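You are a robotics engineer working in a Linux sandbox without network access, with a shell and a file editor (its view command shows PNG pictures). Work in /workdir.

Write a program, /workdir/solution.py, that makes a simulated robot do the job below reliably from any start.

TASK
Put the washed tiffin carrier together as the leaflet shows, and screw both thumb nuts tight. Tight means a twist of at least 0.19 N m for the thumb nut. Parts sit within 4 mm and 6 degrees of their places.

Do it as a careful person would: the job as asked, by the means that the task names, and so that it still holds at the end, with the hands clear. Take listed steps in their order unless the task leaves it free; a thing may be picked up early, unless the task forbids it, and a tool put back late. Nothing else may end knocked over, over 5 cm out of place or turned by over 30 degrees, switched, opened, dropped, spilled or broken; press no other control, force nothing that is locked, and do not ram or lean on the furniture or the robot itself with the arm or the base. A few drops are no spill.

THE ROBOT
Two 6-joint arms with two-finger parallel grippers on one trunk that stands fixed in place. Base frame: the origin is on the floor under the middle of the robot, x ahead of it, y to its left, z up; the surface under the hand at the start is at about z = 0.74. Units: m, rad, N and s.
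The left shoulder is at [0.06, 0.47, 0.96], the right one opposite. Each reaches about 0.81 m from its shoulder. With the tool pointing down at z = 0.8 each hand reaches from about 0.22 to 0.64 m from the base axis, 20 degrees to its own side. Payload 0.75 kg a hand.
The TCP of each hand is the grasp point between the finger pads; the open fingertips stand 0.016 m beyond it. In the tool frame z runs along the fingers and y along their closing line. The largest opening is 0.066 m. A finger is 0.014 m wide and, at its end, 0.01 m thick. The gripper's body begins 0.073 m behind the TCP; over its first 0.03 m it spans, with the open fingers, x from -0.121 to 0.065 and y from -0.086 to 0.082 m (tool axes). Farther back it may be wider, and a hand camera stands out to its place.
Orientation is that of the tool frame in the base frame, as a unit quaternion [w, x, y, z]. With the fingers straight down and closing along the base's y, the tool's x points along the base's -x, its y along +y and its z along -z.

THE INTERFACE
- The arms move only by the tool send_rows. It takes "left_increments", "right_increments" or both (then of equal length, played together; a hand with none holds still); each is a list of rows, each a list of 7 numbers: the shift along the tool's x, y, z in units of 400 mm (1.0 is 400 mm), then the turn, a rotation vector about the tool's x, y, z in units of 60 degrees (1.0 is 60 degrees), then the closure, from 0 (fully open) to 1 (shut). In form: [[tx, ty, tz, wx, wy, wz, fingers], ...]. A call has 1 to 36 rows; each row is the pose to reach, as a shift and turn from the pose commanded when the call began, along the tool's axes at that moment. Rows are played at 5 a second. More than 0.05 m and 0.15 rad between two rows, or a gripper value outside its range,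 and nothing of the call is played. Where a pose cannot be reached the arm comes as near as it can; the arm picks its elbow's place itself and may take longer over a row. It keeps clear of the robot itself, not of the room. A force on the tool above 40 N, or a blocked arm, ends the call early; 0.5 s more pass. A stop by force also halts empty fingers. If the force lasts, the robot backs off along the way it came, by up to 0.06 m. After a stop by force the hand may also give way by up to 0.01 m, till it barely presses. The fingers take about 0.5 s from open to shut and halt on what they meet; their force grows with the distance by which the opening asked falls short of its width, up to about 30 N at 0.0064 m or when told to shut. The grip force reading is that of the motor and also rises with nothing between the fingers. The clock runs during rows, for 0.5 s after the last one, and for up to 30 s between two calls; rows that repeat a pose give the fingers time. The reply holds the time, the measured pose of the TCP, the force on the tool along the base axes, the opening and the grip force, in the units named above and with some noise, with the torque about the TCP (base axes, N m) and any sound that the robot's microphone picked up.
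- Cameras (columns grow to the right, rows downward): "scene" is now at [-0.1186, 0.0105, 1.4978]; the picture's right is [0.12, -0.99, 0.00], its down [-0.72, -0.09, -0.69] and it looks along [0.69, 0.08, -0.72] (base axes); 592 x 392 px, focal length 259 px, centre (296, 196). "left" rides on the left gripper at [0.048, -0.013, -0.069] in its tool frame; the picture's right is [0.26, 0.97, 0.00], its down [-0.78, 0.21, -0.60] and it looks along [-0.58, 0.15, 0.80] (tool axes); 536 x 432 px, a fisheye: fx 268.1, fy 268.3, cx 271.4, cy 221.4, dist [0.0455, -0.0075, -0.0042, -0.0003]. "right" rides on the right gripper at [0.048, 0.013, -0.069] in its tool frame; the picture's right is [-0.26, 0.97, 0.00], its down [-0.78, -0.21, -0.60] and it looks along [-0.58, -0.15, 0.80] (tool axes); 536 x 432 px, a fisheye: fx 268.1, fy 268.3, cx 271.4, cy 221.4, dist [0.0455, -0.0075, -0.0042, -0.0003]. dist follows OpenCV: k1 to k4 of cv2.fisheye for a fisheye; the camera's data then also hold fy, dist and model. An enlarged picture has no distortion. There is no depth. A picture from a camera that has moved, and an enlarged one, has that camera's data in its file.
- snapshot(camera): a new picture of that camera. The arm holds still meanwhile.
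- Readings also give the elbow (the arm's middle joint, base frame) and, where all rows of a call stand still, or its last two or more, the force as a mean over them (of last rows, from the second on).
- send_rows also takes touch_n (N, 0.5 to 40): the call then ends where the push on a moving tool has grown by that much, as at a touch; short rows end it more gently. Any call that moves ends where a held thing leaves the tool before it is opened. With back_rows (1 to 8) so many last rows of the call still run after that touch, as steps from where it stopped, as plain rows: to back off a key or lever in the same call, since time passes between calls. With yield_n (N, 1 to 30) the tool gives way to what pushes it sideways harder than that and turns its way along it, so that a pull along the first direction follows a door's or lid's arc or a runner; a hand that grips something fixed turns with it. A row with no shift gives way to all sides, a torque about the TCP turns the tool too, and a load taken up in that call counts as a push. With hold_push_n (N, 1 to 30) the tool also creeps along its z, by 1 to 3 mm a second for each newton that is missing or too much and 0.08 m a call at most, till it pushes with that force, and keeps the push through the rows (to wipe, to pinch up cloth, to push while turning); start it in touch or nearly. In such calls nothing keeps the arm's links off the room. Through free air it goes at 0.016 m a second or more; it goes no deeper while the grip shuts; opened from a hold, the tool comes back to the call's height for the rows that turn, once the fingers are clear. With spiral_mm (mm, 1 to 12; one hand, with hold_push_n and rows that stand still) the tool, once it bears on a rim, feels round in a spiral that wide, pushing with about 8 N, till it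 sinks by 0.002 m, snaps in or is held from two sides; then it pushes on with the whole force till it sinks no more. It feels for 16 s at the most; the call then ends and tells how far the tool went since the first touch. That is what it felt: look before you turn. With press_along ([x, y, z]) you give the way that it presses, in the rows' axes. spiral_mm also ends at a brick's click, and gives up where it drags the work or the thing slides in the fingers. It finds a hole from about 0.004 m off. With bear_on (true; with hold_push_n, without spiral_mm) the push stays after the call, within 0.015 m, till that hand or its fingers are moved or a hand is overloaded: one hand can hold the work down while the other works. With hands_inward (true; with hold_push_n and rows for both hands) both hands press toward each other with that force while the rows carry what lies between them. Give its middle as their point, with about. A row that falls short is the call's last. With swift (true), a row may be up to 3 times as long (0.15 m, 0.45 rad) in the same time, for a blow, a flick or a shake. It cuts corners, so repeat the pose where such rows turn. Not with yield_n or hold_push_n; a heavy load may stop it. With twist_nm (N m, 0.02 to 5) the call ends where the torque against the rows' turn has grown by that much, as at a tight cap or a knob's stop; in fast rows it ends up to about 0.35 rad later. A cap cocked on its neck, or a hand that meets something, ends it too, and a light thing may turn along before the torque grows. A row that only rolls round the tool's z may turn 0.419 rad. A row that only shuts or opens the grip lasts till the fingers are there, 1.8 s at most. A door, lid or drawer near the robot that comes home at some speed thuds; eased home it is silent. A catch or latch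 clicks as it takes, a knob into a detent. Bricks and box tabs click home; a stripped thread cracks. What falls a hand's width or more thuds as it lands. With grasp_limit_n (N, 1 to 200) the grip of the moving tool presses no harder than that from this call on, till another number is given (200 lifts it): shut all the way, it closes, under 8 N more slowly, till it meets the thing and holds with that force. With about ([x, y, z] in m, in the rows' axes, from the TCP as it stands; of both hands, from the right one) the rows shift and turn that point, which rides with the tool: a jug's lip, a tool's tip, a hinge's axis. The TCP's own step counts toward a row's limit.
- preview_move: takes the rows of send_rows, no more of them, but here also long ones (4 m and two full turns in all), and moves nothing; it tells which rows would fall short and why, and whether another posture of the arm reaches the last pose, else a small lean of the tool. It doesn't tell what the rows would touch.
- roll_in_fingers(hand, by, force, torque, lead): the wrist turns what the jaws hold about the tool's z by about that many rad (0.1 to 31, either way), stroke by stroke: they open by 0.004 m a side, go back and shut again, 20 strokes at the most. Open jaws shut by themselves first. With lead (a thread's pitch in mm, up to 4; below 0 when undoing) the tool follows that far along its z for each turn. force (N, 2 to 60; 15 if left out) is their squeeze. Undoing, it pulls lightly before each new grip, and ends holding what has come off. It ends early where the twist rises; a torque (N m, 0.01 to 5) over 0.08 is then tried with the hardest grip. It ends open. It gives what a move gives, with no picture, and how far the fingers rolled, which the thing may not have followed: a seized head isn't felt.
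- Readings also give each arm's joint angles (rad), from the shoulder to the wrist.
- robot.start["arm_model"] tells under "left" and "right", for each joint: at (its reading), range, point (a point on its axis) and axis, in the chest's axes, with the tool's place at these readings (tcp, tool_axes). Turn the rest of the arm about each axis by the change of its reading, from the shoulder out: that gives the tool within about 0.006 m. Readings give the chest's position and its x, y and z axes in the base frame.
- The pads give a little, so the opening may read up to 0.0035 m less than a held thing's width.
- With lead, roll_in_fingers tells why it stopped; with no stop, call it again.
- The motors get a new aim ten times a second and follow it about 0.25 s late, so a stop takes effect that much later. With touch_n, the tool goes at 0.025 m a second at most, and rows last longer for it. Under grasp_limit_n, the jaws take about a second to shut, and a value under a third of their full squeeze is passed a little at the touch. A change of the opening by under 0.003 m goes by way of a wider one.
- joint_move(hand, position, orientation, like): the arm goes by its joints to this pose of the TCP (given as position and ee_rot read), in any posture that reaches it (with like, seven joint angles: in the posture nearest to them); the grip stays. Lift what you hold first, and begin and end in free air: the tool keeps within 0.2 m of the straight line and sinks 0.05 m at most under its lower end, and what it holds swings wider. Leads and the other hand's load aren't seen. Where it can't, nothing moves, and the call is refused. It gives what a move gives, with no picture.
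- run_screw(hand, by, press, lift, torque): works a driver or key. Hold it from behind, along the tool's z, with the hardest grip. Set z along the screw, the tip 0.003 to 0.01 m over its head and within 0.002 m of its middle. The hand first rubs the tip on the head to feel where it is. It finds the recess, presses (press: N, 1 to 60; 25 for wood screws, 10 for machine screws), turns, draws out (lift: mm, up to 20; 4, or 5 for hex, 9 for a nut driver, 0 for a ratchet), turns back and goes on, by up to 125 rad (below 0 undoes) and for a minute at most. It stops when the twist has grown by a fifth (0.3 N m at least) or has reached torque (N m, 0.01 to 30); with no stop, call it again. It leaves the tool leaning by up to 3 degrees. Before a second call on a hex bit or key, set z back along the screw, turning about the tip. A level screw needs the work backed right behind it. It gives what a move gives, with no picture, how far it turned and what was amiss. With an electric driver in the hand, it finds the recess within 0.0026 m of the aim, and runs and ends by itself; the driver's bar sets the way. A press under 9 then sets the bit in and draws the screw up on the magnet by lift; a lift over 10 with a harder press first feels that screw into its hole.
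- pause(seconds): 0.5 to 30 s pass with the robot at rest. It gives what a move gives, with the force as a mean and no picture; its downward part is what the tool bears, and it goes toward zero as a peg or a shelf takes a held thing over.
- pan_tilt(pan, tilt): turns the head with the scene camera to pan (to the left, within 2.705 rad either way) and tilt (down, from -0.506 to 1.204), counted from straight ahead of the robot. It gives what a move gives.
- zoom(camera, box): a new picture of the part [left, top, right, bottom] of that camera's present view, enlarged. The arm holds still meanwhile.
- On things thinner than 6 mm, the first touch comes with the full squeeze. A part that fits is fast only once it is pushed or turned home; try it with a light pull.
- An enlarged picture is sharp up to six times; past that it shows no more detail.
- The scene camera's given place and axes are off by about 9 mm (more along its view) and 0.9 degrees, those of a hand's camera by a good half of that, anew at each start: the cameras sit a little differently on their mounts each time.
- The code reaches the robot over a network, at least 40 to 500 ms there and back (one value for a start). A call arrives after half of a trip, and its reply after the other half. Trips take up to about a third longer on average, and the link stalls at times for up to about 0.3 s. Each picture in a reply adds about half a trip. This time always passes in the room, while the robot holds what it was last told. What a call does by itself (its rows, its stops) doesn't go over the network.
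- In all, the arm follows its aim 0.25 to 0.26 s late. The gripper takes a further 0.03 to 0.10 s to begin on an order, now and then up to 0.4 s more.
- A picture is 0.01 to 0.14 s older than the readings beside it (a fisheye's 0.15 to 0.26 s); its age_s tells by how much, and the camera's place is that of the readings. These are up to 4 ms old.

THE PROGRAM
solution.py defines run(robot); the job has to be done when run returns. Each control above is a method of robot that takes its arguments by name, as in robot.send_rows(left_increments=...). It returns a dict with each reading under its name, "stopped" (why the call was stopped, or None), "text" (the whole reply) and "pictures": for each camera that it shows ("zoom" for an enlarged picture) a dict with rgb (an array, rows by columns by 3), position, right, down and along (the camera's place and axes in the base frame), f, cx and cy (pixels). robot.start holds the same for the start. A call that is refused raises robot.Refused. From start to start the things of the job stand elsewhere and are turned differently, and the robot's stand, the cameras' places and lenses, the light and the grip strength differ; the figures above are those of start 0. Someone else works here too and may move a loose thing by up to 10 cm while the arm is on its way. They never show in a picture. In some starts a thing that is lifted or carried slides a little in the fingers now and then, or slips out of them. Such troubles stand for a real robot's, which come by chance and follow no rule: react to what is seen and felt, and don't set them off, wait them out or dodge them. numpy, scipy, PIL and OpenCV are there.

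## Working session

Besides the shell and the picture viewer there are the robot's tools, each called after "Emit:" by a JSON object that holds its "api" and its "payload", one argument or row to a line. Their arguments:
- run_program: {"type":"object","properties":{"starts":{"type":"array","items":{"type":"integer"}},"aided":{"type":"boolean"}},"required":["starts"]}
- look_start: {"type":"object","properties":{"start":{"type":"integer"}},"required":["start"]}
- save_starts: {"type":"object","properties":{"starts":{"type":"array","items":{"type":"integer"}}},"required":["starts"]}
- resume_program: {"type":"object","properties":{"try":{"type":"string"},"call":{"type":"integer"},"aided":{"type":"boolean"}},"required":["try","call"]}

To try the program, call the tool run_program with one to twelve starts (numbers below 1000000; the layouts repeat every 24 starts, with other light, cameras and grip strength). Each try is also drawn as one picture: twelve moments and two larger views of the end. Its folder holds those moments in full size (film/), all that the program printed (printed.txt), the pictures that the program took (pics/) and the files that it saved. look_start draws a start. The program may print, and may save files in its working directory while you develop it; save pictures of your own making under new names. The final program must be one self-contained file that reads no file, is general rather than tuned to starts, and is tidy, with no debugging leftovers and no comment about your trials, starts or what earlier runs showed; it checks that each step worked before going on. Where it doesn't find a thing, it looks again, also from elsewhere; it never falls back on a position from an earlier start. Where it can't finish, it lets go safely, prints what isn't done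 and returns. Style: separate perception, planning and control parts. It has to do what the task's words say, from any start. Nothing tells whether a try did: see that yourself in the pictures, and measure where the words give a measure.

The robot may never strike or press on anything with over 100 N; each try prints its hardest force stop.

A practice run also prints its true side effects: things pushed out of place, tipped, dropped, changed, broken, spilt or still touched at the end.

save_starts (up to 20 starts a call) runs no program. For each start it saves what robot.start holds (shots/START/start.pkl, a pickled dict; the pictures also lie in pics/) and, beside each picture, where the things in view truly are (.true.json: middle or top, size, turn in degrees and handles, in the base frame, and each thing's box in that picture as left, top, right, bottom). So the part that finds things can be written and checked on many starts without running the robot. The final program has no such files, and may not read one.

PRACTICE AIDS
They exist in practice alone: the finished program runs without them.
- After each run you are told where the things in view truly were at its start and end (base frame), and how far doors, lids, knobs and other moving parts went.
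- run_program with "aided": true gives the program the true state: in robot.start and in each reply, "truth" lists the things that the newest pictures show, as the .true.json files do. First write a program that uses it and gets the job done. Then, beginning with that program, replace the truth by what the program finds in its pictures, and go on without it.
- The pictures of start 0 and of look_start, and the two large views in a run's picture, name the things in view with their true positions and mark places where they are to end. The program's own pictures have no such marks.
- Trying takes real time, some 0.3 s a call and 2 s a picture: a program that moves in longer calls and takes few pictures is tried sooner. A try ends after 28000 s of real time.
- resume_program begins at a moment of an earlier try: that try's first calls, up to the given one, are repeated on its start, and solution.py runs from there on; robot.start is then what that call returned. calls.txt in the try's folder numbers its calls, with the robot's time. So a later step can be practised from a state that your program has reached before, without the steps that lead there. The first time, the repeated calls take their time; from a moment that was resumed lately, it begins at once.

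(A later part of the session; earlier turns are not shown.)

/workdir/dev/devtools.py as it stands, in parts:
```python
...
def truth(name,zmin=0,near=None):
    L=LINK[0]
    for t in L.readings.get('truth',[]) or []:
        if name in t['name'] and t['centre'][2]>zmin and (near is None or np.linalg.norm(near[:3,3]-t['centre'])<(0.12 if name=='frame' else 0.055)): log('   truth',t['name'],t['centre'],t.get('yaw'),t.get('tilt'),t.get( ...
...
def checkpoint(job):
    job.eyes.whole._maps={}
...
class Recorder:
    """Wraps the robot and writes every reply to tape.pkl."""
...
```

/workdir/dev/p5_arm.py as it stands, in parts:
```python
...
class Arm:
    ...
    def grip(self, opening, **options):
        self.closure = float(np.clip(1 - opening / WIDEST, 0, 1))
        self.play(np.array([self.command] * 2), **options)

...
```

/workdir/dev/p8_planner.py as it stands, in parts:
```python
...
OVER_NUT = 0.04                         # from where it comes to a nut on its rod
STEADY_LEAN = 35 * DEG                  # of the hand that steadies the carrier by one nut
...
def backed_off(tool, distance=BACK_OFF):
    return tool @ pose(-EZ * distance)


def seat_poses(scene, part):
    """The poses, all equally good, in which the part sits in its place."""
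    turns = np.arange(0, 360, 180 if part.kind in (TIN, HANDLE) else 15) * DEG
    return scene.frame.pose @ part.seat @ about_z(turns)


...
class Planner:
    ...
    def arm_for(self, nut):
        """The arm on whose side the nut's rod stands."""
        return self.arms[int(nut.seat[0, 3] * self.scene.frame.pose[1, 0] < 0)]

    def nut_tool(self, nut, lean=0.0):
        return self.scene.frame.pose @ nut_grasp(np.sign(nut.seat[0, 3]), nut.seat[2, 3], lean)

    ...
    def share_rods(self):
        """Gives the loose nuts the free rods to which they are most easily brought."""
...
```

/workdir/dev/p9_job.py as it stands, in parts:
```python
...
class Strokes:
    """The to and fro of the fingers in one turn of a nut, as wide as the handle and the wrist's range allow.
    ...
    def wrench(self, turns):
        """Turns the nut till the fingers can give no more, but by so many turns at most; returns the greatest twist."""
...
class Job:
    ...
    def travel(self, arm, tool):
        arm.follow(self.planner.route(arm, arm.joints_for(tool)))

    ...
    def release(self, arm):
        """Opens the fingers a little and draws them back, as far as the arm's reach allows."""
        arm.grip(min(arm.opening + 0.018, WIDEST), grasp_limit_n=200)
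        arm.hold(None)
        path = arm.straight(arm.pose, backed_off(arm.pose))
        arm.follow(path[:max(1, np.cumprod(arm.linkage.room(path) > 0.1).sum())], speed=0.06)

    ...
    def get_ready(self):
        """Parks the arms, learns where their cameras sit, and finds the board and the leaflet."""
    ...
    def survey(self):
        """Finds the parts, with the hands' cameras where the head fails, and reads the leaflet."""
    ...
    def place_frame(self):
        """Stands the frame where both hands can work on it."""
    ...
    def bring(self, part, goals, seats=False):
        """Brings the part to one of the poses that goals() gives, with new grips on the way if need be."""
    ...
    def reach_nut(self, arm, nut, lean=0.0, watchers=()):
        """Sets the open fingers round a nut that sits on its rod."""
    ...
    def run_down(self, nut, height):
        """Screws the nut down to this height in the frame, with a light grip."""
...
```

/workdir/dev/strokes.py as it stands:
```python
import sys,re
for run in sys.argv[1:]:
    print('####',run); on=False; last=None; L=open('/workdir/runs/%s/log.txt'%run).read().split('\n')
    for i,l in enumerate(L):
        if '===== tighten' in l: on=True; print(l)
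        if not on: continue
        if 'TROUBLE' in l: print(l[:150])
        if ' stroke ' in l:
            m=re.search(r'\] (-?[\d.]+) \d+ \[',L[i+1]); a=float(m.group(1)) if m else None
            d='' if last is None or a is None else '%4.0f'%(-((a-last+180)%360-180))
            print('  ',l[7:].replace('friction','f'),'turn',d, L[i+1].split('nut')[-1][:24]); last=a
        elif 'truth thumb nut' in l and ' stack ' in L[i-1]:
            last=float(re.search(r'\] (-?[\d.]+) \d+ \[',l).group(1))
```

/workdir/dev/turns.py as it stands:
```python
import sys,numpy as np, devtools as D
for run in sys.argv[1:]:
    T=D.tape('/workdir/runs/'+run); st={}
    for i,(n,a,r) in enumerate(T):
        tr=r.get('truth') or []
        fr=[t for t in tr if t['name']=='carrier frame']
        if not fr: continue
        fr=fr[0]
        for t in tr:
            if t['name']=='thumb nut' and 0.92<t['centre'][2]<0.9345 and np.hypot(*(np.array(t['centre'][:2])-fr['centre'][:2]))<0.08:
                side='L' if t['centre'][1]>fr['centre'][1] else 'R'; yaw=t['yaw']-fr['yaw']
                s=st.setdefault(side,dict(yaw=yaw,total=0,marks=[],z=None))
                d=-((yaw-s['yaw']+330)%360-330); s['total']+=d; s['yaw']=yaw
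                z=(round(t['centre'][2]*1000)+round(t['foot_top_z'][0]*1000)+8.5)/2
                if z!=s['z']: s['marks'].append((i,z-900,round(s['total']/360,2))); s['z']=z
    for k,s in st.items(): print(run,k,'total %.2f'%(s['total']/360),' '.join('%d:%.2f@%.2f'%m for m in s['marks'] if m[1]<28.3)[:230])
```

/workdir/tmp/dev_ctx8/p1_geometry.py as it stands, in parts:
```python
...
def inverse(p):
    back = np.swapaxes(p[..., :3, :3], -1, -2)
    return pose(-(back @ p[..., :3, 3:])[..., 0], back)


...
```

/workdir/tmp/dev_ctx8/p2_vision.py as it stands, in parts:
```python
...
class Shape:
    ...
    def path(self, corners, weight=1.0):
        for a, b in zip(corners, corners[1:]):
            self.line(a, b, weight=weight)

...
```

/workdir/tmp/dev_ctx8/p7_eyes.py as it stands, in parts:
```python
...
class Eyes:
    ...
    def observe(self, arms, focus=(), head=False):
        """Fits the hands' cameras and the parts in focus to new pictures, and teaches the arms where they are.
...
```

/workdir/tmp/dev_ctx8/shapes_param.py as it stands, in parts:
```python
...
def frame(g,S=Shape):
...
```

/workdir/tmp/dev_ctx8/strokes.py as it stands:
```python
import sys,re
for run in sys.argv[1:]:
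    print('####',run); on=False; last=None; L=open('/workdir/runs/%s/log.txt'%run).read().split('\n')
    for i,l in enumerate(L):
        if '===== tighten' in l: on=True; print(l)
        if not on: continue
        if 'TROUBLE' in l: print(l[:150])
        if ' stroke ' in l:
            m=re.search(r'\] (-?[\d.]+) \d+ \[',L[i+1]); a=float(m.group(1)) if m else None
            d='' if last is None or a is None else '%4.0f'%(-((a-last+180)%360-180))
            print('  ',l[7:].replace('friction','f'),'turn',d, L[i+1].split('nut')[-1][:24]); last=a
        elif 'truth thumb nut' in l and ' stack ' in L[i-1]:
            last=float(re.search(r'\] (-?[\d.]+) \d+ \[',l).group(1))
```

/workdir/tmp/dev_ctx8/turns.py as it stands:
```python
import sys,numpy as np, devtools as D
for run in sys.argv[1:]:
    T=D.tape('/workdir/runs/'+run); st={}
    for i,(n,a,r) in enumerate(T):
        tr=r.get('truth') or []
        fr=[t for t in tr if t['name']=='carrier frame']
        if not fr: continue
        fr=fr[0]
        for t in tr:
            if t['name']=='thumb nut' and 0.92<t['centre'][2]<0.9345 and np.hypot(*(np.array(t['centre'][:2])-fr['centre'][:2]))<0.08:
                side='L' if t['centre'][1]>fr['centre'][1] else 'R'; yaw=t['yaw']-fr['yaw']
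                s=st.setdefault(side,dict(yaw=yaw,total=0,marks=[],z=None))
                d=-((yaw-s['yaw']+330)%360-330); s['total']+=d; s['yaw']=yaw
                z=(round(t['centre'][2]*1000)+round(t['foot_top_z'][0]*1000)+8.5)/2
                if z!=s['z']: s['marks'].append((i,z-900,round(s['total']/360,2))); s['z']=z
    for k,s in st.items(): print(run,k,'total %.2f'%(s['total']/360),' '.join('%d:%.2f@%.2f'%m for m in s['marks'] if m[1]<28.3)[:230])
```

```bash
cd /workdir; cat dev/p8_planner.py
```

```text
from p7_eyes import *  #DEV
from collections import namedtuple
from scipy.sparse.csgraph import dijkstra

# ======================================================================================
# Planning: how to hold each part, where the frame should stand, and which way the arms go.
# ======================================================================================

DOWN = np.diag([-1.0, 1.0, -1.0])       # the fingers straight down
BACK_OFF, LIFT = 0.065, 0.04            # from where the hand comes to a part, and how far it first lifts it
OVER_NUT = 0.04                         # from where it comes to a nut on its rod
STEADY_LEAN = 35 * DEG                  # of the hand that steadies the carrier by one nut
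RISKY = 4.0                             # what a pose costs that leaves the arm or the hand hardly any room
Grasps = namedtuple("Grasps", "poses openings costs")
Transfer = namedtuple("Transfer", "arm grasp opening goal seats cost")


def pinches(contact, closing, leans, opening, cost=0.0, rolls=(0,), beyond=6 * MM, way=-EZ):
    """Grasps that come this way to one spot, which lies beyond the TCP.

    They lean about the closing line and roll about the line across it.
    """
    found = []
    for lean in np.array(leans) * DEG:
        for roll in np.array(rolls) * DEG:
            rolled = rot(cross(way, closing) * roll)
            along = rolled @ rot(closing * lean) @ way
            for sign in (1, -1):
                place = pose(contact - beyond * along, axes_from(sign * rolled @ closing, along))
                found.append((place, opening, cost + 0.8 * min(lean ** 2, 0.7) + roll ** 2))
    return found


@lru_cache(None)
def grasps_for(kind):
    """The tool's poses in the part's frame, without those in which the open hand would touch the part."""
    leans, around = (0, 12, -12, 24, -24, 36, -36, 48, -48, 58, -58), np.arange(0, 180, 15) * DEG
    if kind is TIN:
        sets = [pinches(side * 59 * MM * heading(turn) + mm(0, 0, z), heading(turn), some, 28 * MM, cost + 0.8 * np.cos(turn) ** 2)
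                for z, some, cost in ((37, leans[:7], 0), (43, leans[7:9], 0.6))
                for turn in np.arange(30, 151, 15) * DEG for side in (1, -1)]
    elif kind is LID:
        sets = [pinches(mm(0, 0, 24.5), heading(turn), leans, 46 * MM) for turn in around[::2]]
    elif kind is NUT:
        sets = [pinches(EZ * (NUT_MIDDLE + rise), heading(turn), np.unique(np.outer(some, (1, -1))), 44 * MM, 200 * rise,
                        beyond=NUT_GRIP - NUT_MIDDLE)
                for rise, some in ((0, (0, 15, 30, 45, 56, 67, 90, 120)), (3.5 * MM, (40, 56))) for turn in around[::2]]
    elif kind is HANDLE:
        sets = [pinches(EZ * BAR_Z, EY, leans[:7], 38 * MM, rolls=(0, 15, -15, 30, -30, 45, -45))]
        sets += [pinches(mm(x * end, 4 * side, z), closing, range(-45, 46, 15), 20 * MM, 0.4, beyond=8 * MM, way=-side * EY)
                 for x, z, closing in ((35.3, 25, EX), (35.3, 38, EX), (60, 1.5, EZ)) for end in (1, -1) for side in (1, -1)]
    else:
        sets = [pinches(mm(end * 74.1, 0, 157), EX, leans, 32 * MM) for end in (1, -1)]
    usable = [(place, opening, cost) for place, opening, cost in sum(sets, [])
              if hand_shape(round(opening / MM), 0).distance(apply(inverse(place), kind.shape.skin)) > 1.5 * MM]
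    return Grasps(*map(np.array, zip(*usable)))


def backed_off(tool, distance=BACK_OFF):
    return tool @ pose(-EZ * distance)


def seat_poses(scene, part):
    """The poses, all equally good, in which the part sits in its place."""
    turns = np.arange(0, 360, 180 if part.kind in (TIN, HANDLE) else 15) * DEG
    return scene.frame.pose @ part.seat @ about_z(turns)


def clearing_lift(scene, place):
    """How far a part in this place is lifted before it is carried off; in the frame that is above the rods."""
    below_top = scene.frame.pose[2, 3] + ROD_TOP - place[2, 3]
    return below_top + 14 * MM if scene.over_frame(place) and below_top > -4 * MM else LIFT


def nut_grasp(side, height, lean=0.0):
    """The tool on a nut on its rod, in the frame's axes: its camera toward the handle, its wrist leaning away."""
    along = rot(EY * side * lean) @ -EZ
    contact = np.array([side * ROD_X, 0, height + NUT_GRIP - 6 * MM - 3 * MM * np.sin(lean)])
    return pose(contact - 6 * MM * along, axes_from(side * EY, along))


def parking(arm):
    return pose((0.33, 0.62 * arm.side, 1.03), DOWN)


def lookouts(arm):
    """Poses high over the table, from which the hand's camera sees what the head does not."""
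    return [pose((x, arm.side * y, 1.02), rot(EZ * arm.side * turn * DEG) @ DOWN)
            for x, y, turn in ((0.33, 0.3, -30), (0.36, 0.14, -80), (0.3, 0.12, -140), (0.3, 0.3, -140),
                               (0.4, 0.15, 0), (0.4, 0.3, 70), (0.45, 0.25, -50))]


class Obstacles:
    """Tells how much room things have among the given solids and over the table."""

    def __init__(self, scene, solids):
        self.scene = scene
        self.clouds = [apply(solid.pose, solid.shape.skin) for solid in solids]
        self.boxes = np.array([(cloud.min(0), cloud.max(0)) for cloud in self.clouds])

    def gap(self, things, enough=0.03, table=True):
        least = enough
        for thing in things:
            skin = apply(thing.pose, thing.shape.skin)
            low, high = skin.min(0) - enough, skin.max(0) + enough
            if table and low[2] < TABLE_TOP + BOARD_SIZE[2]:
                least = min(least, self.scene.headroom(skin))
            for k in np.flatnonzero((self.boxes[:, 0] < high).all(1) & (self.boxes[:, 1] > low).all(1)):
                near = self.clouds[k][((self.clouds[k] > low) & (self.clouds[k] < high)).all(1)]
                least = min(least, thing.shape.distance(apply(inverse(thing.pose), near)))
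            if least < 0:
                break
        return least


def reach_costs(arm, tools):
    """What it costs to bring the tool to each pose: more near the arm's limits, and infinite beyond them."""
    room = arm.linkage.room(arm.linkage.joints(tools))
    hopeful = (room > -0.3) & (tools[..., 2, 2] < -0.25)
    room[~hopeful] = -1
    if hopeful.any():
        room[hopeful] = arm.linkage.room(arm.joints_for(tools[hopeful]))
    return np.where(room > 0.04, 4 * np.maximum(0.6 - room, 0) ** 2 + RISKY * (room < 0.12), np.inf)


class Planner:
    def __init__(self, scene, arms):
        self.scene, self.arms = scene, arms
        self.failed = []        # arms and grasps with which the part now at hand did not get to its place

    def other(self, arm):
        return self.arms[arm is self.arms[0]]

    def arm_for(self, nut):
        """The arm on whose side the nut's rod stands."""
        return self.arms[int(nut.seat[0, 3] * self.scene.frame.pose[1, 0] < 0)]

    def nut_tool(self, nut, lean=0.0):
        return self.scene.frame.pose @ nut_grasp(np.sign(nut.seat[0, 3]), nut.seat[2, 3], lean)

    def gaps(self, arm, enough):
        """A function that tells how much room the arm and its load have in a posture."""
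        obstacles = Obstacles(self.scene, self.scene.solids(arm.held) + self.other(arm).solids())

        def gap(q):
            things = arm.solids(q)
            load = [Node(things[0].pose @ arm.in_hand, arm.held.shape)] if arm.held else []
            return min(obstacles.gap(things + load, enough), arm.trunk_room(q) + 5 * MM)
        return gap

    def route(self, arm, goal):
        """Postures that lead from the present one to the goal posture, clear of everything."""
        for margin in (0.02, 0.008):
            if arm.linkage.room(goal) > 0 and (path := self._route(arm, goal, margin)) is not None:
                return path
        raise Trouble(f"there is no clear way for the {arm.name} arm")

    def _route(self, arm, goal, margin):
        start, gap = arm.joints, self.gaps(arm, margin)
        stops = [start, goal]
        for q in (start, goal, (start + goal) / 2):
            tool = arm.linkage.tool(q)
            inward = -heading(q[0])
            stops += [arm.linkage.joints(shifted(tool, EZ * up + inward * back))
                      for up in (0.04, 0.08, 0.13, 0.19, 0.26) for back in (0, 0.05, 0.12)]
        stops = np.array(stops[:2] + [q for q in stops[2:] if arm.linkage.room(q) > 0.08 and gap(q) > 0.95 * margin])
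        tools = arm.linkage.tool(stops)
        lengths = (np.linalg.norm(tools[:, None, :3, 3] - tools[:, :3, 3], axis=-1) +
                   0.08 * np.abs(stops[:, None] - stops).max(-1) + 0.02)
        end_gaps, cleared = np.array([gap(start), gap(goal)]), set()

        def is_clear(a, b):
            shares = np.linspace(0, 1, int(lengths[a, b] / 0.012) + 2)[1:-1]
            for share in np.random.default_rng(0).permutation(shares):
                q = stops[a] + share * (stops[b] - stops[a])
                from_ends = np.linalg.norm(arm.linkage.tool(q)[:3, 3] - tools[:2, :3, 3], axis=1)
                if gap(q) < min(0.95 * margin, *(end_gaps - 2 * MM + 0.12 * from_ends)):
                    return False
            return True

        while True:
            distance, previous = dijkstra(lengths, indices=0, return_predecessors=True)
            if np.isinf(distance[1]) or end_gaps[1] < 0:
                return None
            chain = [1]
            while chain[0]:
                chain.insert(0, previous[chain[0]])
            for leg in set(zip(chain, chain[1:])) - cleared:
                if not is_clear(*leg):
                    lengths[leg] = lengths[leg[::-1]] = np.inf
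                    break
                cleared.add(leg)
            else:
                return stops[chain[1:]]

    def watching_pose(self, arm, targets):
        """A pose on the idle hand's own side from which its camera sees the targets, which lie near the rods' tops."""
        middle, poses, eyes, costs = targets.mean(0), [], [], []
        for bearing, rise, distance, dip in grid(np.arange(20, 161, 10) * DEG, np.array([10, 20, 30]) * DEG, (0.23, 0.27, 0.31),
                                                 np.array([40, 50, 60, 70]) * DEG, 0, 0)[:, :4]:
            outward = heading(arm.side * bearing)
            eyes.append(middle + distance * (outward * np.cos(rise) + EZ * np.sin(rise)))
            rotation = axes_from(cross(outward, EZ), -EZ * np.cos(dip) - outward * np.sin(dip))
            poses.append(pose(eyes[-1] - rotation @ arm.mount[:3, 3], rotation))
            off_axis = np.arccos(unit(rotation @ (-0.25, 0, 1)) @ unit(middle - eyes[-1]))
            costs.append(8 * off_axis ** 2 + 3 * distance + rise + 0.6 * abs(outward @ self.scene.frame.pose[:3, 0]))
        screens = self.scene.solids(self.scene.frame, *self.scene.nuts, self.other(arm).held) + self.other(arm).solids()
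        probes = (targets[:, None] + 8 * MM * np.r_[np.eye(3)[:2], -np.eye(3)[:2]]).reshape(-1, 3)
        costs = costs + reach_costs(arm, np.array(poses))
        for k in np.flatnonzero(np.isfinite(costs)):
            costs[k] += 3 * hidden_by(screens, eyes[k], probes).mean()
        obstacles = Obstacles(self.scene, self.scene.solids() + self.other(arm).solids())
        for k in np.argsort(costs)[:np.isfinite(costs).sum()]:
            if obstacles.gap(arm.solids(arm.joints_for(poses[k])), 0.05) > 0.045:
                print('   watch', k, costs[k].round(2), (eyes[k] - middle).round(2))  #DEV
                return poses[k]
        raise Trouble(f"the {arm.name} hand finds no place to watch from")

    def viewpoint(self, nut):
        """The arm, and the pose for its tool, to have a close look at a loose nut."""
        grasps, obstacles = grasps_for(NUT), Obstacles(self.scene, self.scene.solids())
        tools = backed_off(pose(nut.pose[:3, 3]) @ grasps.poses, BACK_OFF + 0.02)
        costs = np.array([reach_costs(arm, tools) + grasps.costs for arm in self.arms])
        for k in np.argsort(costs, None)[:np.isfinite(costs).sum()]:
            arm, tool = self.arms[k // len(tools)], tools[k % len(tools)]
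            if obstacles.gap(arm.solids(arm.joints_for(tool))) > 0.02 and not self._screened(arm, tool, nut):
                return arm, tool
        raise Trouble("no hand can get near the nut")

    def stopovers(self, part, solids=None):
        """Poses in which the part can be put down, with room for a hand round it: for either arm and for both."""
        spots = spots_between((0.2, -0.4), (0.56, 0.4), 0.02)
        margins = self.scene.board_margin(spots)
        beside = np.minimum(-margins, self.scene.table_margin(spots)) > part.shape.radius + 0.01
        spots = spots[(margins > min(part.shape.radius + 0.005, 0.045)) | beside]
        spots[:, 2] = self.scene.level(spots)
        cloud = np.concatenate([apply(solid.pose, solid.shape.skin[::3]) for solid in solids or self.scene.solids(part)])
        keep_off = min(part.shape.radius, 0.065) + np.clip(cloud[:, 2] - TABLE_TOP - 0.04, 0, 0.06)
        room = np.array([(np.linalg.norm(cloud[:, :2] - spot[:2], axis=1) - keep_off).min() for spot in spots])
        reaches = [np.linalg.norm(spots[:, :2] - arm.linkage.shoulder[:2], axis=1) for arm in self.arms]
        chosen = np.zeros((0, 3))
        for reach in [np.max(reaches, 0), *reaches] * 3:
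            free = (room > -0.015) & (np.linalg.norm(spots[:, None] - chosen, axis=-1) > 0.06).all(1)
            if free.any():
                chosen = np.r_[chosen, spots[free][[np.argmin((np.maximum(reach - 0.48, 0) - np.minimum(room, 0.05))[free])]]]
        return shifted(part.kind.stances(30 * DEG, True), chosen[:, None]).reshape(-1, 4, 4)

    def seating_cost(self, part):
        transfer = self.try_transfer(part, seat_poses(self.scene, part), seats=True, most_stops=0)
        return transfer.cost if transfer else np.inf

    def share_rods(self):
        """Gives the loose nuts the free rods to which they are most easily brought."""
        nuts, rods = self.scene.nuts, pose([(side * ROD_X, 0, THREAD_START) for side in (1, -1)])

        def cost(nut, rod):
            if nut.seated or nut.pose is None:
                return 100 * (nut.seated and nut.seat[0, 3] != rod[0, 3])
            nut.seat = rod
            return min(self.seating_cost(nut), 4 + tilt_of(nut.pose) + norm((self.scene.frame.pose @ rod - nut.pose)[:2, 3]))

        for nut, rod in zip(nuts, min(rods, rods[::-1], key=lambda order: sum(map(cost, nuts, order)))):
            if not nut.seated:
                nut.seat = rod

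    def waiting_places(self, part, station):
        """Where the part had better wait, if it would be hard to get at beside a stack on that station."""
        scene, present = self.scene, [Node(solid.pose, solid.shape) for solid in self.scene.solids(part)]
        with scene.foreseen(station, part):
            if (as_it_lies := self.seating_cost(part)) < 1.1:
                return []
            places, costs = self.stopovers(part, present + scene.solids(part)), []
            places, alike = places[places[:, 2, 2] > 0.9], 12 if part.kind.round else 1
            for part.pose in places[::alike]:
                costs += [self.seating_cost(part)] * alike
        places = places[np.less(costs, min(as_it_lies - 0.5, min(costs, default=0) + 0.3))]
        transfer = len(places) and self.try_transfer(part, places)
        return places if transfer and transfer.cost < as_it_lies else []

    def try_transfer(self, *arguments, **options):
        try:
            return self.transfer(*arguments, **options)
        except Trouble:
            return None

    def transfer(self, part, goals, seats=False, most_stops=2):
        """The first transfer on the cheapest way of the part to any of the goals, directly or by way of the table.

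        A part that is in a hand begins its way as it is held. Grasps that have failed on it are shunned.
        """
        grasps, holders = grasps_for(part.kind), [arm for arm in self.arms if arm.held is part]
        for arm in holders:
            held = (inverse(arm.in_hand), arm.opening + 0.018, 0.0)
            grasps = Grasps(*(np.concatenate([[one], others]) for one, others in zip(held, grasps)))
        obstacles = Obstacles(self.scene, self.scene.solids(part))
        places = np.concatenate([[part.pose], goals, self.stopovers(part) if most_stops else goals[:0]])
        lifts = np.array([clearing_lift(self.scene, place) if part.kind is not FRAME else LIFT for place in places])
        tools, ends = places[:, None] @ grasps.poses, slice(1, 1 + len(goals))
        for arm in holders:
            tools[:, 0] = self.off_the_table(arm, tools[:, 0])
        costs = np.full((2,) + tools.shape[:2], np.inf)
        costs[:, :ends.stop] = self._hold_costs(tools[:ends.stop], lifts[:ends.stop]) + grasps.costs / 2
        tested, found = np.zeros(costs.shape, bool), []
        if seats and part.kind is NUT:
            costs[:, ends] += 0.3 * np.linalg.norm(rotvec(tools[ends] @ inverse(self.nut_tool(part))), axis=-1)
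        for arm, grasp in self.failed:
            costs[self.arms.index(arm), 0] += 0.7 * (np.abs(grasps.poses - grasp).max((1, 2)) < 0.3)
        for arm in holders:
            hold = self.arms.index(arm), 0, 0
            costs[:, 0], costs[hold], tested[hold] = np.inf, 0.0, True
        for stops in range(most_stops + 1):
            if stops == 1:
                lying = 0.3 * (places[ends.stop:, 2:3, 2] < 0.9)
                costs[:, ends.stop:] = self._hold_costs(tools[ends.stop:], lifts[ends.stop:]) + grasps.costs / 2 + lying
            for _ in range(600 if found else 3000):
                legs = cheapest_legs(costs, len(goals), stops)
                holds = [(arm, place, grasp) for arm, grasp, *both in legs for place in both]
                doubtful = [hold for hold in holds if not tested[hold]]
                if not doubtful:
                    break
                arm, place, grasp = doubtful[0]
                alike = np.abs(tools[..., :3, :] - tools[place, grasp, :3]).max((2, 3)) < 1e-6
                alike &= ~tested[arm] & np.isfinite(costs[arm])
                tested[arm] |= alike
                costs[arm, alike] += self._crowding(self.arms[arm], obstacles, Node(places[place], part.shape), tools[place, grasp],
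                                                    grasps.openings[grasp], lifts[place], place > len(goals) * seats)
            if legs and not doubtful:
                arm, grasp, _, place = legs[0]
                print('   plan', part.name, legs, [round(float(costs[hold]), 2) for hold in holds], tested.sum())  #DEV
                found.append(Transfer(self.arms[arm], grasps.poses[grasp], grasps.openings[grasp], places[place],
                                      seats and not stops, sum(costs[hold] for hold in holds)))
                if max(costs[hold] for hold in holds) < RISKY:
                    break
        if not found:
            raise Trouble(f"no hand can bring the {part.name} to its place")
        return min(found, key=lambda transfer: transfer.cost)

    def off_the_table(self, arm, tools):
        """The poses, raised a little where the fingers would touch the table as they let go."""
        corners = np.swapaxes(tools[..., :3, :3] @ arm.hand(arm.opening + 0.018).corners.T + tools[..., :3, 3:], -1, -2)
        return shifted(tools, EZ * np.clip(1.5 * MM - self.scene.headroom(corners), 0, 8 * MM)[..., None])

    def _hold_costs(self, tools, lifts):
        """By arm, place and grasp, as far as reach and the table allow."""
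        lowest = (tools[..., 2, :3] @ hand_shape(40, 0).corners.T).min(-1) + tools[..., 2, 3]
        usable = lowest > self.scene.level(tools[..., :3, 3], -0.02) + 0.8 * MM
        raised = shifted(tools, lifts[:, None, None] * EZ)
        costs = np.full((2,) + usable.shape, np.inf)
        for table, arm in zip(costs, self.arms):
            table[usable] = np.max([reach_costs(arm, poses[usable]) for poses in (tools, raised, backed_off(tools))], 0)
        return costs + 0.8 * (1 + tools[..., 2, 2])

    def _crowding(self, arm, obstacles, thing, tool, opening, lift, is_stopover):
        """What it costs that the hand comes near other things as it takes the thing there or leaves it."""
        tools = [backed_off(tool, share * BACK_OFF) for share in (0, 0.3, 0.6, 1)]
        tools += [shifted(tool, EZ * lift * share) for share in (0.25, 0.5, 0.75, 1)]
        if self.scene.headroom(apply(tool, arm.hand(opening).skin)) < 0.8 * MM:
            return np.inf
        postures = arm.joints_for(np.array(tools))
        gap = min(obstacles.gap(arm.solids(postures, opening), 0.015, table=False), arm.trunk_room(postures, opening))
        if is_stopover:
            coming_down = [Node(shifted(thing.pose, EZ * lift * share), thing.shape) for share in (0, 0.5, 1)]
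            gap = min(gap, obstacles.gap(coming_down, 0.015, table=False) - 5 * MM)
        if gap < MM:
            return np.inf
        return (0.015 - gap) * 60 + RISKY * (gap < 3 * MM) + 2 * self._screened(arm, backed_off(tool), thing)

    def _screened(self, arm, tool, thing):
        """The share of a thing that the trunk hides from the camera of a hand in this pose."""
        eye = (tool @ arm.mount)[:3, 3] - EX * 8 * MM
        return hidden_by([self.scene.trunk], eye, apply(thing.pose, thing.shape.skin[::20])).mean()

    def stations(self):
        """Poses for the frame, the best first, in which each arm can work at the rod on its side."""
        frame = self.scene.frame
        steps = grid(span(0.2, 0.008), span(0.3, 0.0125), 0, 0, 0, span(90 * DEG, 10 * DEG))
        places = nudged(upright(*frame.pose[:2, 3], TABLE_TOP + BOARD_SIZE[2], yaw_of(frame.pose)), steps)
        margins = np.min([self.scene.board_margin(places[:, :3] @ (x, 0, 0, 1)) for x in (ROD_X, -ROD_X)], 0)
        usable = (margins > 0.025) & (np.abs(places[:, 1, 0]) > np.cos(25 * DEG)) & (np.abs(places[:, 1, 3]) < 0.15)
        steps, places, margins = steps[usable], places[usable], margins[usable]
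        costs = (steps.any(1) * 0.5 + 1.5 * np.linalg.norm(steps[:, :2], axis=1) + 0.2 * np.abs(steps[:, 5]) +
                 1.5 * places[:, 0, 0] ** 2 + 10 * np.maximum(0.33 - places[:, 0, 3], 0) + 25 * np.maximum(0.07 - margins, 0))
        for arm in self.arms:
            facing = np.where(places[:, 1:2, :1] * arm.side > 0, places, places @ upright(0, 0, 0, np.pi))
            tools = [backed_off(nut_grasp(1, THREAD_START, lean), OVER_NUT) for lean in (0, STEADY_LEAN)]
            reach = reach_costs(arm, facing[:, None] @ tools).max(1)
            costs += reach + 5 * np.maximum(reach - 0.4, 0)
        for part in self.scene.parts:
            if part is not frame and part.pose is not None:
                crowding = 12 * (0.16 - np.linalg.norm(places[:, :2, 3] - part.pose[:2, 3], axis=1))
                costs += crowding.clip(0, 0.3 if part.kind is NUT else None)
        obstacles = Obstacles(self.scene, self.scene.solids(frame, *self.scene.nuts))
        for k in np.argsort(costs)[:np.isfinite(costs).sum()]:
            if not steps[k].any() or obstacles.gap([Node(places[k], frame.shape)], table=False) > 0.012:
                print('   station', places[k][:2, 3].round(3), steps[k].round(3), costs[k].round(2))  #DEV
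                yield places[k]


def cheapest_legs(costs, goals, stopovers):
    """Legs (arm, grasp, from, to) from place 0 to one of the next goals places, through so many of the rest."""
    number = np.arange(costs.shape[1])
    totals, stages = np.where(number == 0, 0.0, np.inf), []
    for allowed in [number > goals] * stopovers + [(number > 0) & (number <= goals)]:
        taken = costs + totals[:, None]
        brought = costs + taken.min(1, keepdims=True)
        totals = np.where(allowed, brought.min((0, 2)), np.inf)
        stages.append((taken, brought))
    legs, place = [], int(totals.argmin())
    for taken, brought in reversed(stages) if np.isfinite(totals[place]) else ():
        arm, grasp = divmod(int(brought[:, place].argmin()), costs.shape[2])
        end, place = place, int(taken[arm, :, grasp].argmin())
        legs.insert(0, (arm, grasp, place, end))
    return legs
```

```bash
cd /workdir; cat > dev/x_bare.py <<'E'
import sys,os; os.environ['OMP_NUM_THREADS']=os.environ['OPENBLAS_NUM_THREADS']='1'; sys.path.insert(0,'/workdir/dev')
from p9_job import *
import p9_job, builtins
class Bare(Job):
    def see_stack(self, arms, nut):
        fits = self.eyes.observe(arms, [nut, self.scene.frame], head=True)
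        DEV.log('stack', np.round(fits, 2), 'nut z %.1f' % ((inverse(self.scene.frame.pose) @ nut.pose)[2, 3] * 1000)); DEV.truth('nut', near=nut.pose)
    def make_room(self, station): pass
    def check_height(self, nut, arms): self.see_stack(arms, nut)
def run(robot):
    builtins.print_ = builtins.print
    job = Bare(DEV.Recorder(robot)); S = job.scene
    job.get_ready(); job.survey(); job.place_frame()
    for nut in S.nuts:
        job.planner.share_rods()
        job.bring(nut, lambda: seat_poses(S, nut), seats=True)
        job.run_down(nut, 173*MM)
    nut, other = S.nuts
    job.run_down(nut, 169.5*MM)
    for k in range(5):
        DEV.log('===== tighten'); DEV.checkpoint(job)
        arm, steadier = job.planner.arm_for(nut), job.planner.arm_for(other)
        if k == 0:
            job.travel(arm, backed_off(job.planner.nut_tool(nut), OVER_NUT))
            job.reach_nut(steadier, other, STEADY_LEAN); steadier.grip(0, grasp_limit_n=8)
        job.reach_nut(arm, nut)
        t = Strokes(arm).wrench(1); nut.seat[2, 3] -= MM
        DEV.log('wrench', t)
        if t > 0.25: break
    job.release(arm); job.release(steadier)
E
cp dev/x_bare.py solution.py
```

```text
(no output)
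```

Emit:
{"api": "run_program", "payload": {
  "starts": [0,3],
  "aided": true
}}

```text
start 0: the program ran to its end; ended at 596 s after 269 calls; force stops 0; side effects: none; picture: runs/033_start0/film.png
truly, at the start (base frame, m): carrier frame middle [0.379, 0.065, 0.841], turned -90.0 degrees; food tin middle [0.56, -0.151, 0.777], turned 89.0 degrees; food tin middle [0.264, 0.29, 0.777], turned -68.0 degrees; food tin middle [0.539, 0.342, 0.777], turned 63.0 degrees; tin lid middle [0.274, -0.193, 0.766], turned 95.0 degrees; carrying handle middle [0.524, 0.065, 0.786], turned -87.0 degrees; thumb nut middle [0.248, -0.093, 0.758], turned 86.0 degrees; thumb nut middle [0.22, 0.145, 0.758], turned -110.0 degrees; brown draining board middle [0.399, 0.065, 0.745], turned -90.0 degrees; tiffin carrier leaflet middle [0.767, 0.111, 0.873], turned -87.0 degrees
truly, at the end (base frame, m): carrier frame middle [0.348, 0.042, 0.841], turned -104.0 degrees; food tin middle [0.56, -0.151, 0.777], turned 89.0 degrees; food tin middle [0.264, 0.29, 0.777], turned -68.0 degrees; food tin middle [0.539, 0.342, 0.777], turned 63.0 degrees; tin lid middle [0.274, -0.193, 0.766], turned 95.0 degrees; carrying handle middle [0.524, 0.065, 0.786], turned -87.0 degrees; thumb nut middle [0.33, -0.029, 0.931], turned -2.0 degrees; thumb nut middle [0.367, 0.114, 0.927], turned -34.0 degrees; brown draining board middle [0.399, 0.065, 0.745], turned -90.0 degrees; tiffin carrier leaflet middle [0.767, 0.111, 0.873], turned -87.0 degrees
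   likely tin [(0.82, 0), (0.81, 0), (0.77, 0), (0.56, 1)]
  tin sweep 0.00 fit 0.82 [0.535 0.339 0.751] 0
  tin sweep 0.00 fit 0.81 [ 0.556 -0.156  0.751] 0
  tin sweep 0.00 fit 0.81 [0.259 0.286 0.751] 0
   likely lid [(0.86, 0), (0.66, 4)]
  lid sweep 0.00 fit 0.86 [ 0.269 -0.199  0.751] 0
   likely frame [(0.83, 0)]
  frame sweep 0.00 fit 0.83 [0.375 0.061 0.751] 0
   likely tin [(0.81, 0), (0.82, 0), (0.77, 0), (0.55, 1)]
  tin sweep 0.00 fit 0.82 [0.533 0.338 0.75 ] 0
  tin sweep 0.00 fit 0.81 [ 0.555 -0.157  0.751] 0
  tin sweep 0.00 fit 0.81 [0.257 0.285 0.751] 0
   likely lid [(0.86, 1), (0.66, 4)]
  lid sweep 0.00 fit 0.86 [ 0.269 -0.2    0.751] 0
   likely frame [(0.83, 0)]
  frame sweep 0.00 fit 0.83 [0.374 0.059 0.751] 0
   likely handle [(0.83, 0), (0.79, 93), (0.61, 86), (0.57, 97)]
  handle sweep 0.00 fit 0.83 [0.52  0.06  0.751] 0
   likely nut [(0.85, 0), (0.85, 0)]
  nut sweep 0.00 fit 0.84 [0.214 0.14  0.75 ] 0
  nut sweep 0.00 fit 0.83 [ 0.243 -0.1    0.75 ] 0
votes 882 0
   station [0.35  0.022] [-0.024 -0.038  0.     0.     0.     0.   ] 0.6
   plan frame [(0, 0, 0, 1)] [0.0, 0.3] 24
   plan frame [(0, 0, 0, 1)] [0.0, 0.3] 24
   plan frame [(0, 0, 0, 1)] [0.0, 0.3] 2
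   plan nut [(0, 106, 0, 1)] [0.05, 0.13] 23
   plan nut [(1, 74, 0, 15)] [0.0, 0.18] 13
   plan nut [(0, 136, 0, 3)] [0.05, 1.21] 52
   plan nut [(0, 166, 0, 21)] [0.76, 0.13] 28
   plan nut [(0, 106, 0, 1)] [0.05, 0.13] 23
   plan nut [(0, 0, 0, 1)] [0.0, 0.11] 2
   watch 454 1.71 [-0.22 -0.19  0.11]
   watch 454 1.7 [-0.22 -0.19  0.11]
   plan nut [(1, 74, 0, 15)] [0.0, 0.27] 30
   plan nut [(0, 166, 0, 21)] [0.64, 0.5] 129
   plan nut [(1, 74, 0, 15)] [0.0, 0.27] 30
   plan nut [(1, 0, 0, 15)] [0.0, 0.36] 2
   watch 478 1.47 [-0.26  0.15  0.05]
   watch 478 1.47 [-0.26  0.15  0.05]
   watch 310 1.94 [-0.05 -0.29  0.11]

start 3: the program ran to its end; ended at 662 s after 308 calls; force stops 0; side effects: none; picture: runs/033_start3/film.png
truly, at the start (base frame, m): carrier frame middle [0.423, 0.004, 0.841], turned -89.0 degrees; food tin middle [0.553, -0.311, 0.777], turned -38.0 degrees; food tin middle [0.322, 0.197, 0.777], turned -75.0 degrees; food tin middle [0.551, 0.254, 0.777], turned 91.0 degrees; tin lid middle [0.353, -0.25, 0.766], turned 70.0 degrees; carrying handle middle [0.579, 0.048, 0.786], turned -81.0 degrees; thumb nut middle [0.328, -0.109, 0.758], turned 78.0 degrees; thumb nut middle [0.525, -0.03, 0.758], turned -171.0 degrees; brown draining board middle [0.443, 0.005, 0.745], turned -89.0 degrees; tiffin carrier leaflet middle [0.767, 0.048, 0.873], turned -90.0 degrees
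truly, at the end (base frame, m): carrier frame middle [0.356, 0.024, 0.841], turned -113.0 degrees; food tin middle [0.553, -0.31, 0.777], turned -38.0 degrees; food tin middle [0.322, 0.197, 0.777], turned -75.0 degrees; food tin middle [0.551, 0.255, 0.777], turned 91.0 degrees; tin lid middle [0.353, -0.25, 0.766], turned 70.0 degrees; carrying handle middle [0.579, 0.048, 0.786], turned -81.0 degrees; thumb nut middle [0.327, -0.044, 0.927], turned 40.0 degrees; thumb nut middle [0.384, 0.092, 0.931], turned -164.0 degrees; brown draining board middle [0.443, 0.005, 0.745], turned -89.0 degrees; tiffin carrier leaflet middle [0.767, 0.048, 0.873], turned -90.0 degrees
   likely tin [(0.81, 0), (0.78, 0), (0.82, 0), (0.54, 6), (0.5, 1), (0.52, 3)]
  tin sweep 0.00 fit 0.82 [0.538 0.256 0.751] 0
  tin sweep 0.00 fit 0.81 [ 0.547 -0.31   0.753] 0
  tin sweep 0.00 fit 0.81 [0.308 0.194 0.751] 0
   likely lid [(0.86, 1), (0.52, 2), (0.53, 1)]
  lid sweep 0.00 fit 0.86 [ 0.348 -0.254  0.751] 0
   likely frame [(0.84, 1), (0.73, 1), (0.61, 1), (0.61, 3)]
  frame sweep 0.00 fit 0.83 [0.414 0.003 0.751] 1
   likely tin [(0.81, 0), (0.78, 0), (0.81, 0), (0.49, 1)]
  tin sweep 0.00 fit 0.81 [ 0.547 -0.309  0.753] 0
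  tin sweep 0.00 fit 0.81 [0.536 0.257 0.75 ] 0
  tin sweep 0.00 fit 0.81 [0.307 0.195 0.751] 0
   likely lid [(0.86, 1), (0.53, 2)]
  lid sweep 0.00 fit 0.86 [ 0.347 -0.253  0.751] 0
   likely frame [(0.84, 0)]
  frame sweep 0.00 fit 0.84 [0.412 0.004 0.751] 0
   likely handle [(0.74, 89), (0.82, 0), (0.61, 90), (0.68, 90)]
  handle sweep 0.00 fit 0.83 [0.569 0.05  0.751] 1
   likely nut [(0.85, 0), (0.85, 0), (0.0, 45), (0.39, 45), (0.34, 45)]
  nut sweep 0.00 fit 0.84 [ 0.32  -0.112  0.75 ] 0
  nut sweep 0.00 fit 0.84 [ 0.515 -0.029  0.75 ] 0
votes 861 0
   station [0.348 0.041] [-0.064  0.038  0.     0.     0.    -0.175] 0.93
   plan frame [(0, 24, 0, 1)] [0.04, 0.47] 20
   plan frame [(0, 24, 0, 1)] [0.04, 0.47] 20
   plan frame [(0, 0, 0, 1)] [0.0, 0.46] 2
   plan nut [(1, 46, 0, 6)] [0.05, 0.17] 13
   plan nut [(1, 158, 0, 9)] [1.03, 0.75] 13
   plan nut [(1, 49, 0, 4)] [0.22, 1.22] 21
   plan nut [(1, 131, 0, 11)] [0.68, 0.38] 13
   plan nut [(1, 46, 0, 6)] [0.05, 0.17] 13
   plan nut [(1, 0, 0, 6)] [0.0, 0.15] 2
   watch 478 1.41 [-0.26  0.15  0.05]
   watch 478 1.46 [-0.26  0.15  0.05]
   plan nut [(1, 130, 0, 10)] [0.72, 0.83] 13
   plan nut [(1, 131, 0, 11)] [0.71, 0.72] 134
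   plan nut [(1, 130, 0, 10)] [0.72, 0.83] 13
   plan nut [(1, 0, 0, 10)] [0.0, 0.71] 2
   watch 506 1.16 [-0.21  0.08  0.04]
   watch 417 2.01 [-0.19 -0.22  0.11]
   watch 490 1.51 [-0.25  0.15  0.11]
```

```bash
cd /workdir; cp dev/sol_dev.py solution.py; python dev/strokes.py 033_start0 033_start3 | cut -c1-120; cd dev; python turns.py 033_start0 033_start3; python det.py 033_start0 225 270;  python det.py 033_start3 265 310
```

```text
#### 033_start0
 527.5 #232 ===== tighten
   #256 stroke 0 of 7 f 0.05 [0.01 0.08 0.03] turn   51  [0.365, 0.114, 0.928] 1
   #259 stroke 1 of 7 f 0.05 [0.03 0.11 0.07] turn   52  [0.364, 0.114, 0.928] 4
   #262 stroke 2 of 7 f 0.05 [0.08 0.08 0.03] turn   51  [0.364, 0.114, 0.928] -
   #264 stroke 3 of 7 f 0.05 [0.21 0.43] turn   32  [0.366, 0.114, 0.927] -
#### 033_start3
 583.1 #261 ===== tighten
   #285 stroke 0 of 11 f 0.07 [-0.    0.05  0.03] turn   32  [0.333, -0.05, 0.928] -
   #288 stroke 1 of 11 f 0.07 [0.03 0.03 0.02] turn   33  [0.332, -0.051, 0.928] 
   #291 stroke 2 of 11 f 0.07 [0.03 0.02 0.06] turn   33  [0.333, -0.05, 0.928] 1
   #294 stroke 3 of 11 f 0.07 [0.01 0.02 0.04] turn   33  [0.333, -0.051, 0.928] 
   #297 stroke 4 of 11 f 0.07 [-0.02  0.08  0.25] turn   32  [0.331, -0.05, 0.928] 5
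   #300 stroke 5 of 11 f 0.07 [0.32 0.27 0.18] turn   14  [0.328, -0.046, 0.927] 
   #303 stroke 6 of 11 f 0.07 [0.31 0.34 0.29] turn    1  [0.328, -0.043, 0.928] 
033_start0 L total 6.00 218:28.25@4.94 225:27.75@5.49 260:28.25@5.82 262:27.75@5.92 264:27.25@6.00
033_start0 R total 2.04 
033_start3 R total 5.99 242:28.25@4.93 254:27.75@5.51 287:28.25@5.66 289:27.75@5.72 299:27.25@5.99 302:27.75@5.99 303:28.25@5.99 304:27.25@5.99
033_start3 L total 2.05 
#242 r roll   0 tw -0.01 op 24.9 F[0 0 0] fr -103 t0 z841| h(-63,165,-55)16/0 n(-74,0,87)-105/0 n(74,0,90)100/0 l(245,-20,-75)-162/0 
#254 l roll -32 tw 0.06 op 24.4 F[ 2 -3 -1] fr -103 t0 z841| h(-63,165,-55)16/0 n(-74,0,87)-122/0 n(74,0,90)100/0 l(245,-20,-75)-162/0 
#255 l roll  17 tw 0.13 op 24.4 F[1 0 0] fr -103 t0 z841| h(-63,165,-55)16/0 n(-74,0,87)-139/0 n(74,0,90)100/0 l(245,-20,-75)-162/0 
#256 l roll  17 tw 0.08 op 24.4 F[ 0 -1 -1] fr -103 t0 z841| h(-62,165,-55)16/0 n(-74,-1,87)-156/0 n(75,0,90)100/0 l(246,-20,-75)-162/0 
#257 l roll -34 tw 0.08 op 24.8 F[-3  2  0] fr -103 t0 z841| h(-62,166,-55)16/0 n(-74,0,87)-174/0 n(75,1,90)100/0 l(246,-19,-75)-162/0 
#258 l roll  17 tw 0.16 op 24.8 F[ 1 -2  0] fr -103 t0 z841| h(-62,166,-55)16/0 n(-74,0,87)169/0 n(75,1,90)100/0 l(246,-19,-75)-162/0 
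#259 l roll  17 tw 0.12 op 24.8 F[-3  1  0] fr -102 t0 z841| h(-59,167,-55)15/0 n(-74,1,87)151/0 n(75,0,90)99/0 l(245,-24,-75)-163/0 
#260 l roll -34 tw 0.13 op 24.8 F[-1  2 -1] fr -103 t0 z841| h(-62,166,-55)16/0 n(-74,-1,87)136/0 n(74,1,90)101/0 l(246,-19,-75)-162/0 
#261 l roll  17 tw 0.13 op 24.8 F[-2  0  0] fr -103 t0 z841| h(-62,166,-55)16/0 n(-74,-1,87)119/0 n(74,1,90)101/0 l(246,-19,-75)-162/0 
#262 l roll  17 tw 0.08 op 24.8 F[-2  1  0] fr -102 t0 z841| h(-59,167,-55)15/0 n(-74,1,87)100/0 n(74,-1,90)100/0 l(245,-24,-75)-163/0 
#263 l roll -34 tw 0.26 op 24.5 F[ 2 -2  0] fr -103 t0 z841| h(-62,165,-55)16/0 n(-74,0,87)85/0 n(74,0,90)101/0 l(246,-20,-75)-162/0 
#264 l roll  17 tw 0.48 op 24.5 F[0 0 0] fr -104 t0 z841| h(-64,165,-55)17/0 n(-73,0,86)70/0 n(74,0,90)102/0 l(247,-15,-75)-161/0 
#271 l roll   0 tw 0.03 op 25.7 F[ 2 -2  0] fr -110 t0 z841| h(-102,198,-55)29/0 n(-73,0,90)-56/0 n(74,0,87)-32/0 l(255,88,-75)-180/0 
#283 r roll -20 tw 0.07 op 24.9 F[1 3 0] fr -110 t0 z841| h(-102,199,-55)29/0 n(-74,0,90)-56/0 n(74,0,87)-42/0 l(255,89,-75)-180/0 
#284 r roll  11 tw 0.13 op 24.9 F[2 3 0] fr -110 t0 z841| h(-102,199,-55)29/0 n(-74,0,90)-56/0 n(74,1,87)-54/0 l(255,89,-75)-180/0 
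#285 r roll  11 tw 0.10 op 24.9 F[1 3 0] fr -109 t0 z841| h(-98,200,-55)28/0 n(-74,0,90)-57/0 n(74,-1,87)-65/0 l(257,83,-75)179/0 
#286 r roll -22 tw 0.11 op 24.9 F[-1 -2  0] fr -110 t0 z841| h(-104,200,-55)29/0 n(-74,0,90)-56/0 n(73,1,87)-75/0 l(254,89,-75)-180/0 
#287 r roll  11 tw 0.10 op 24.9 F[-1 -2  0] fr -109 t0 z841| h(-100,201,-55)28/0 n(-74,1,90)-57/0 n(73,0,87)-87/0 l(255,85,-75)179/0 
#288 r roll  11 tw 0.10 op 24.9 F[0 1 0] fr -109 t0 z841| h(-100,200,-55)28/0 n(-74,0,90)-57/0 n(74,-1,87)-98/0 l(256,84,-75)179/0 
#289 r roll -22 tw 0.11 op 25.0 F[-1 -1  0] fr -110 t0 z841| h(-103,199,-55)29/0 n(-74,-1,90)-56/0 n(74,-1,87)-108/0 l(254,88,-75)-180/0 
#290 r roll  11 tw 0.09 op 25.0 F[-1 -2  0] fr -109 t0 z841| h(-100,200,-55)28/0 n(-74,0,90)-57/0 n(73,-1,87)-120/0 l(256,84,-75)179/0 
#291 r roll  11 tw 0.14 op 25.0 F[-2 -3  1] fr -109 t0 z841| h(-100,200,-55)28/0 n(-74,0,90)-57/0 n(73,0,87)-131/0 l(256,84,-75)179/0 
#292 r roll -22 tw 0.09 op 25.0 F[ 1  2 -1] fr -109 t0 z841| h(-100,200,-55)28/0 n(-74,0,90)-57/0 n(73,-1,87)-142/0 l(256,84,-75)179/0 
#293 r roll  11 tw 0.09 op 25.0 F[3 4 2] fr -109 t0 z841| h(-100,200,-55)28/0 n(-74,0,90)-56/0 n(74,0,87)-152/0 l(256,84,-75)179/0 
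#294 r roll  11 tw 0.11 op 25.0 F[4 5 2] fr -109 t0 z841| h(-99,200,-55)28/0 n(-74,-1,90)-56/0 n(74,-1,87)-164/0 l(256,83,-75)179/0 
#295 r roll -22 tw 0.06 op 24.6 F[-1 -2  0] fr -109 t0 z841| h(-100,200,-55)28/0 n(-74,0,90)-56/0 n(74,-1,87)-175/0 l(256,84,-75)179/0 
#296 r roll  11 tw 0.15 op 24.6 F[ 0 -1  0] fr -109 t0 z841| h(-100,200,-55)28/0 n(-74,0,90)-56/0 n(74,-1,87)174/0 l(256,84,-75)179/0 
#297 r roll  11 tw 0.32 op 24.6 F[0 2 0] fr -110 t0 z841| h(-104,200,-55)29/0 n(-74,0,90)-55/0 n(73,0,87)165/0 l(254,89,-75)-180/0 
#298 r roll -22 tw 0.39 op 24.4 F[0 3 0] fr -112 t0 z841| h(-109,198,-55)31/0 n(-74,-1,91)-53/0 n(74,0,87)157/0 l(252,100,-75)-178/0 
#299 r roll  11 tw 0.34 op 25.0 F[2 5 1] fr -112 t0 z841| h(-108,197,-55)31/0 n(-74,-1,90)-53/0 n(74,0,86)153/0 l(253,99,-75)-178/0 
#300 r roll  11 tw 0.25 op 24.9 F[-3 -2  0] fr -112 t0 z841| h(-108,197,-55)31/0 n(-74,-1,90)-53/0 n(74,0,86)153/0 l(253,99,-75)-178/0 
#301 r roll -22 tw 0.38 op 24.4 F[-4 -5  0] fr -112 t0 z841| h(-107,197,-55)31/0 n(-74,0,90)-53/0 n(74,0,86)153/0 l(254,99,-75)-178/0 
#302 r roll  11 tw 0.41 op 24.5 F[-2 -1  4] fr -113 t0 z841| h(-109,196,-55)32/0 n(-74,0,90)-52/0 n(74,0,87)153/0 l(253,104,-75)-177/0 
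#303 r roll  11 tw 0.36 op 23.3 F[-4 -4  4] fr -113 t0 z841| h(-108,196,-55)32/0 n(-74,1,90)-51/0 n(74,1,87)153/0 l(254,105,-75)-177/0 
```

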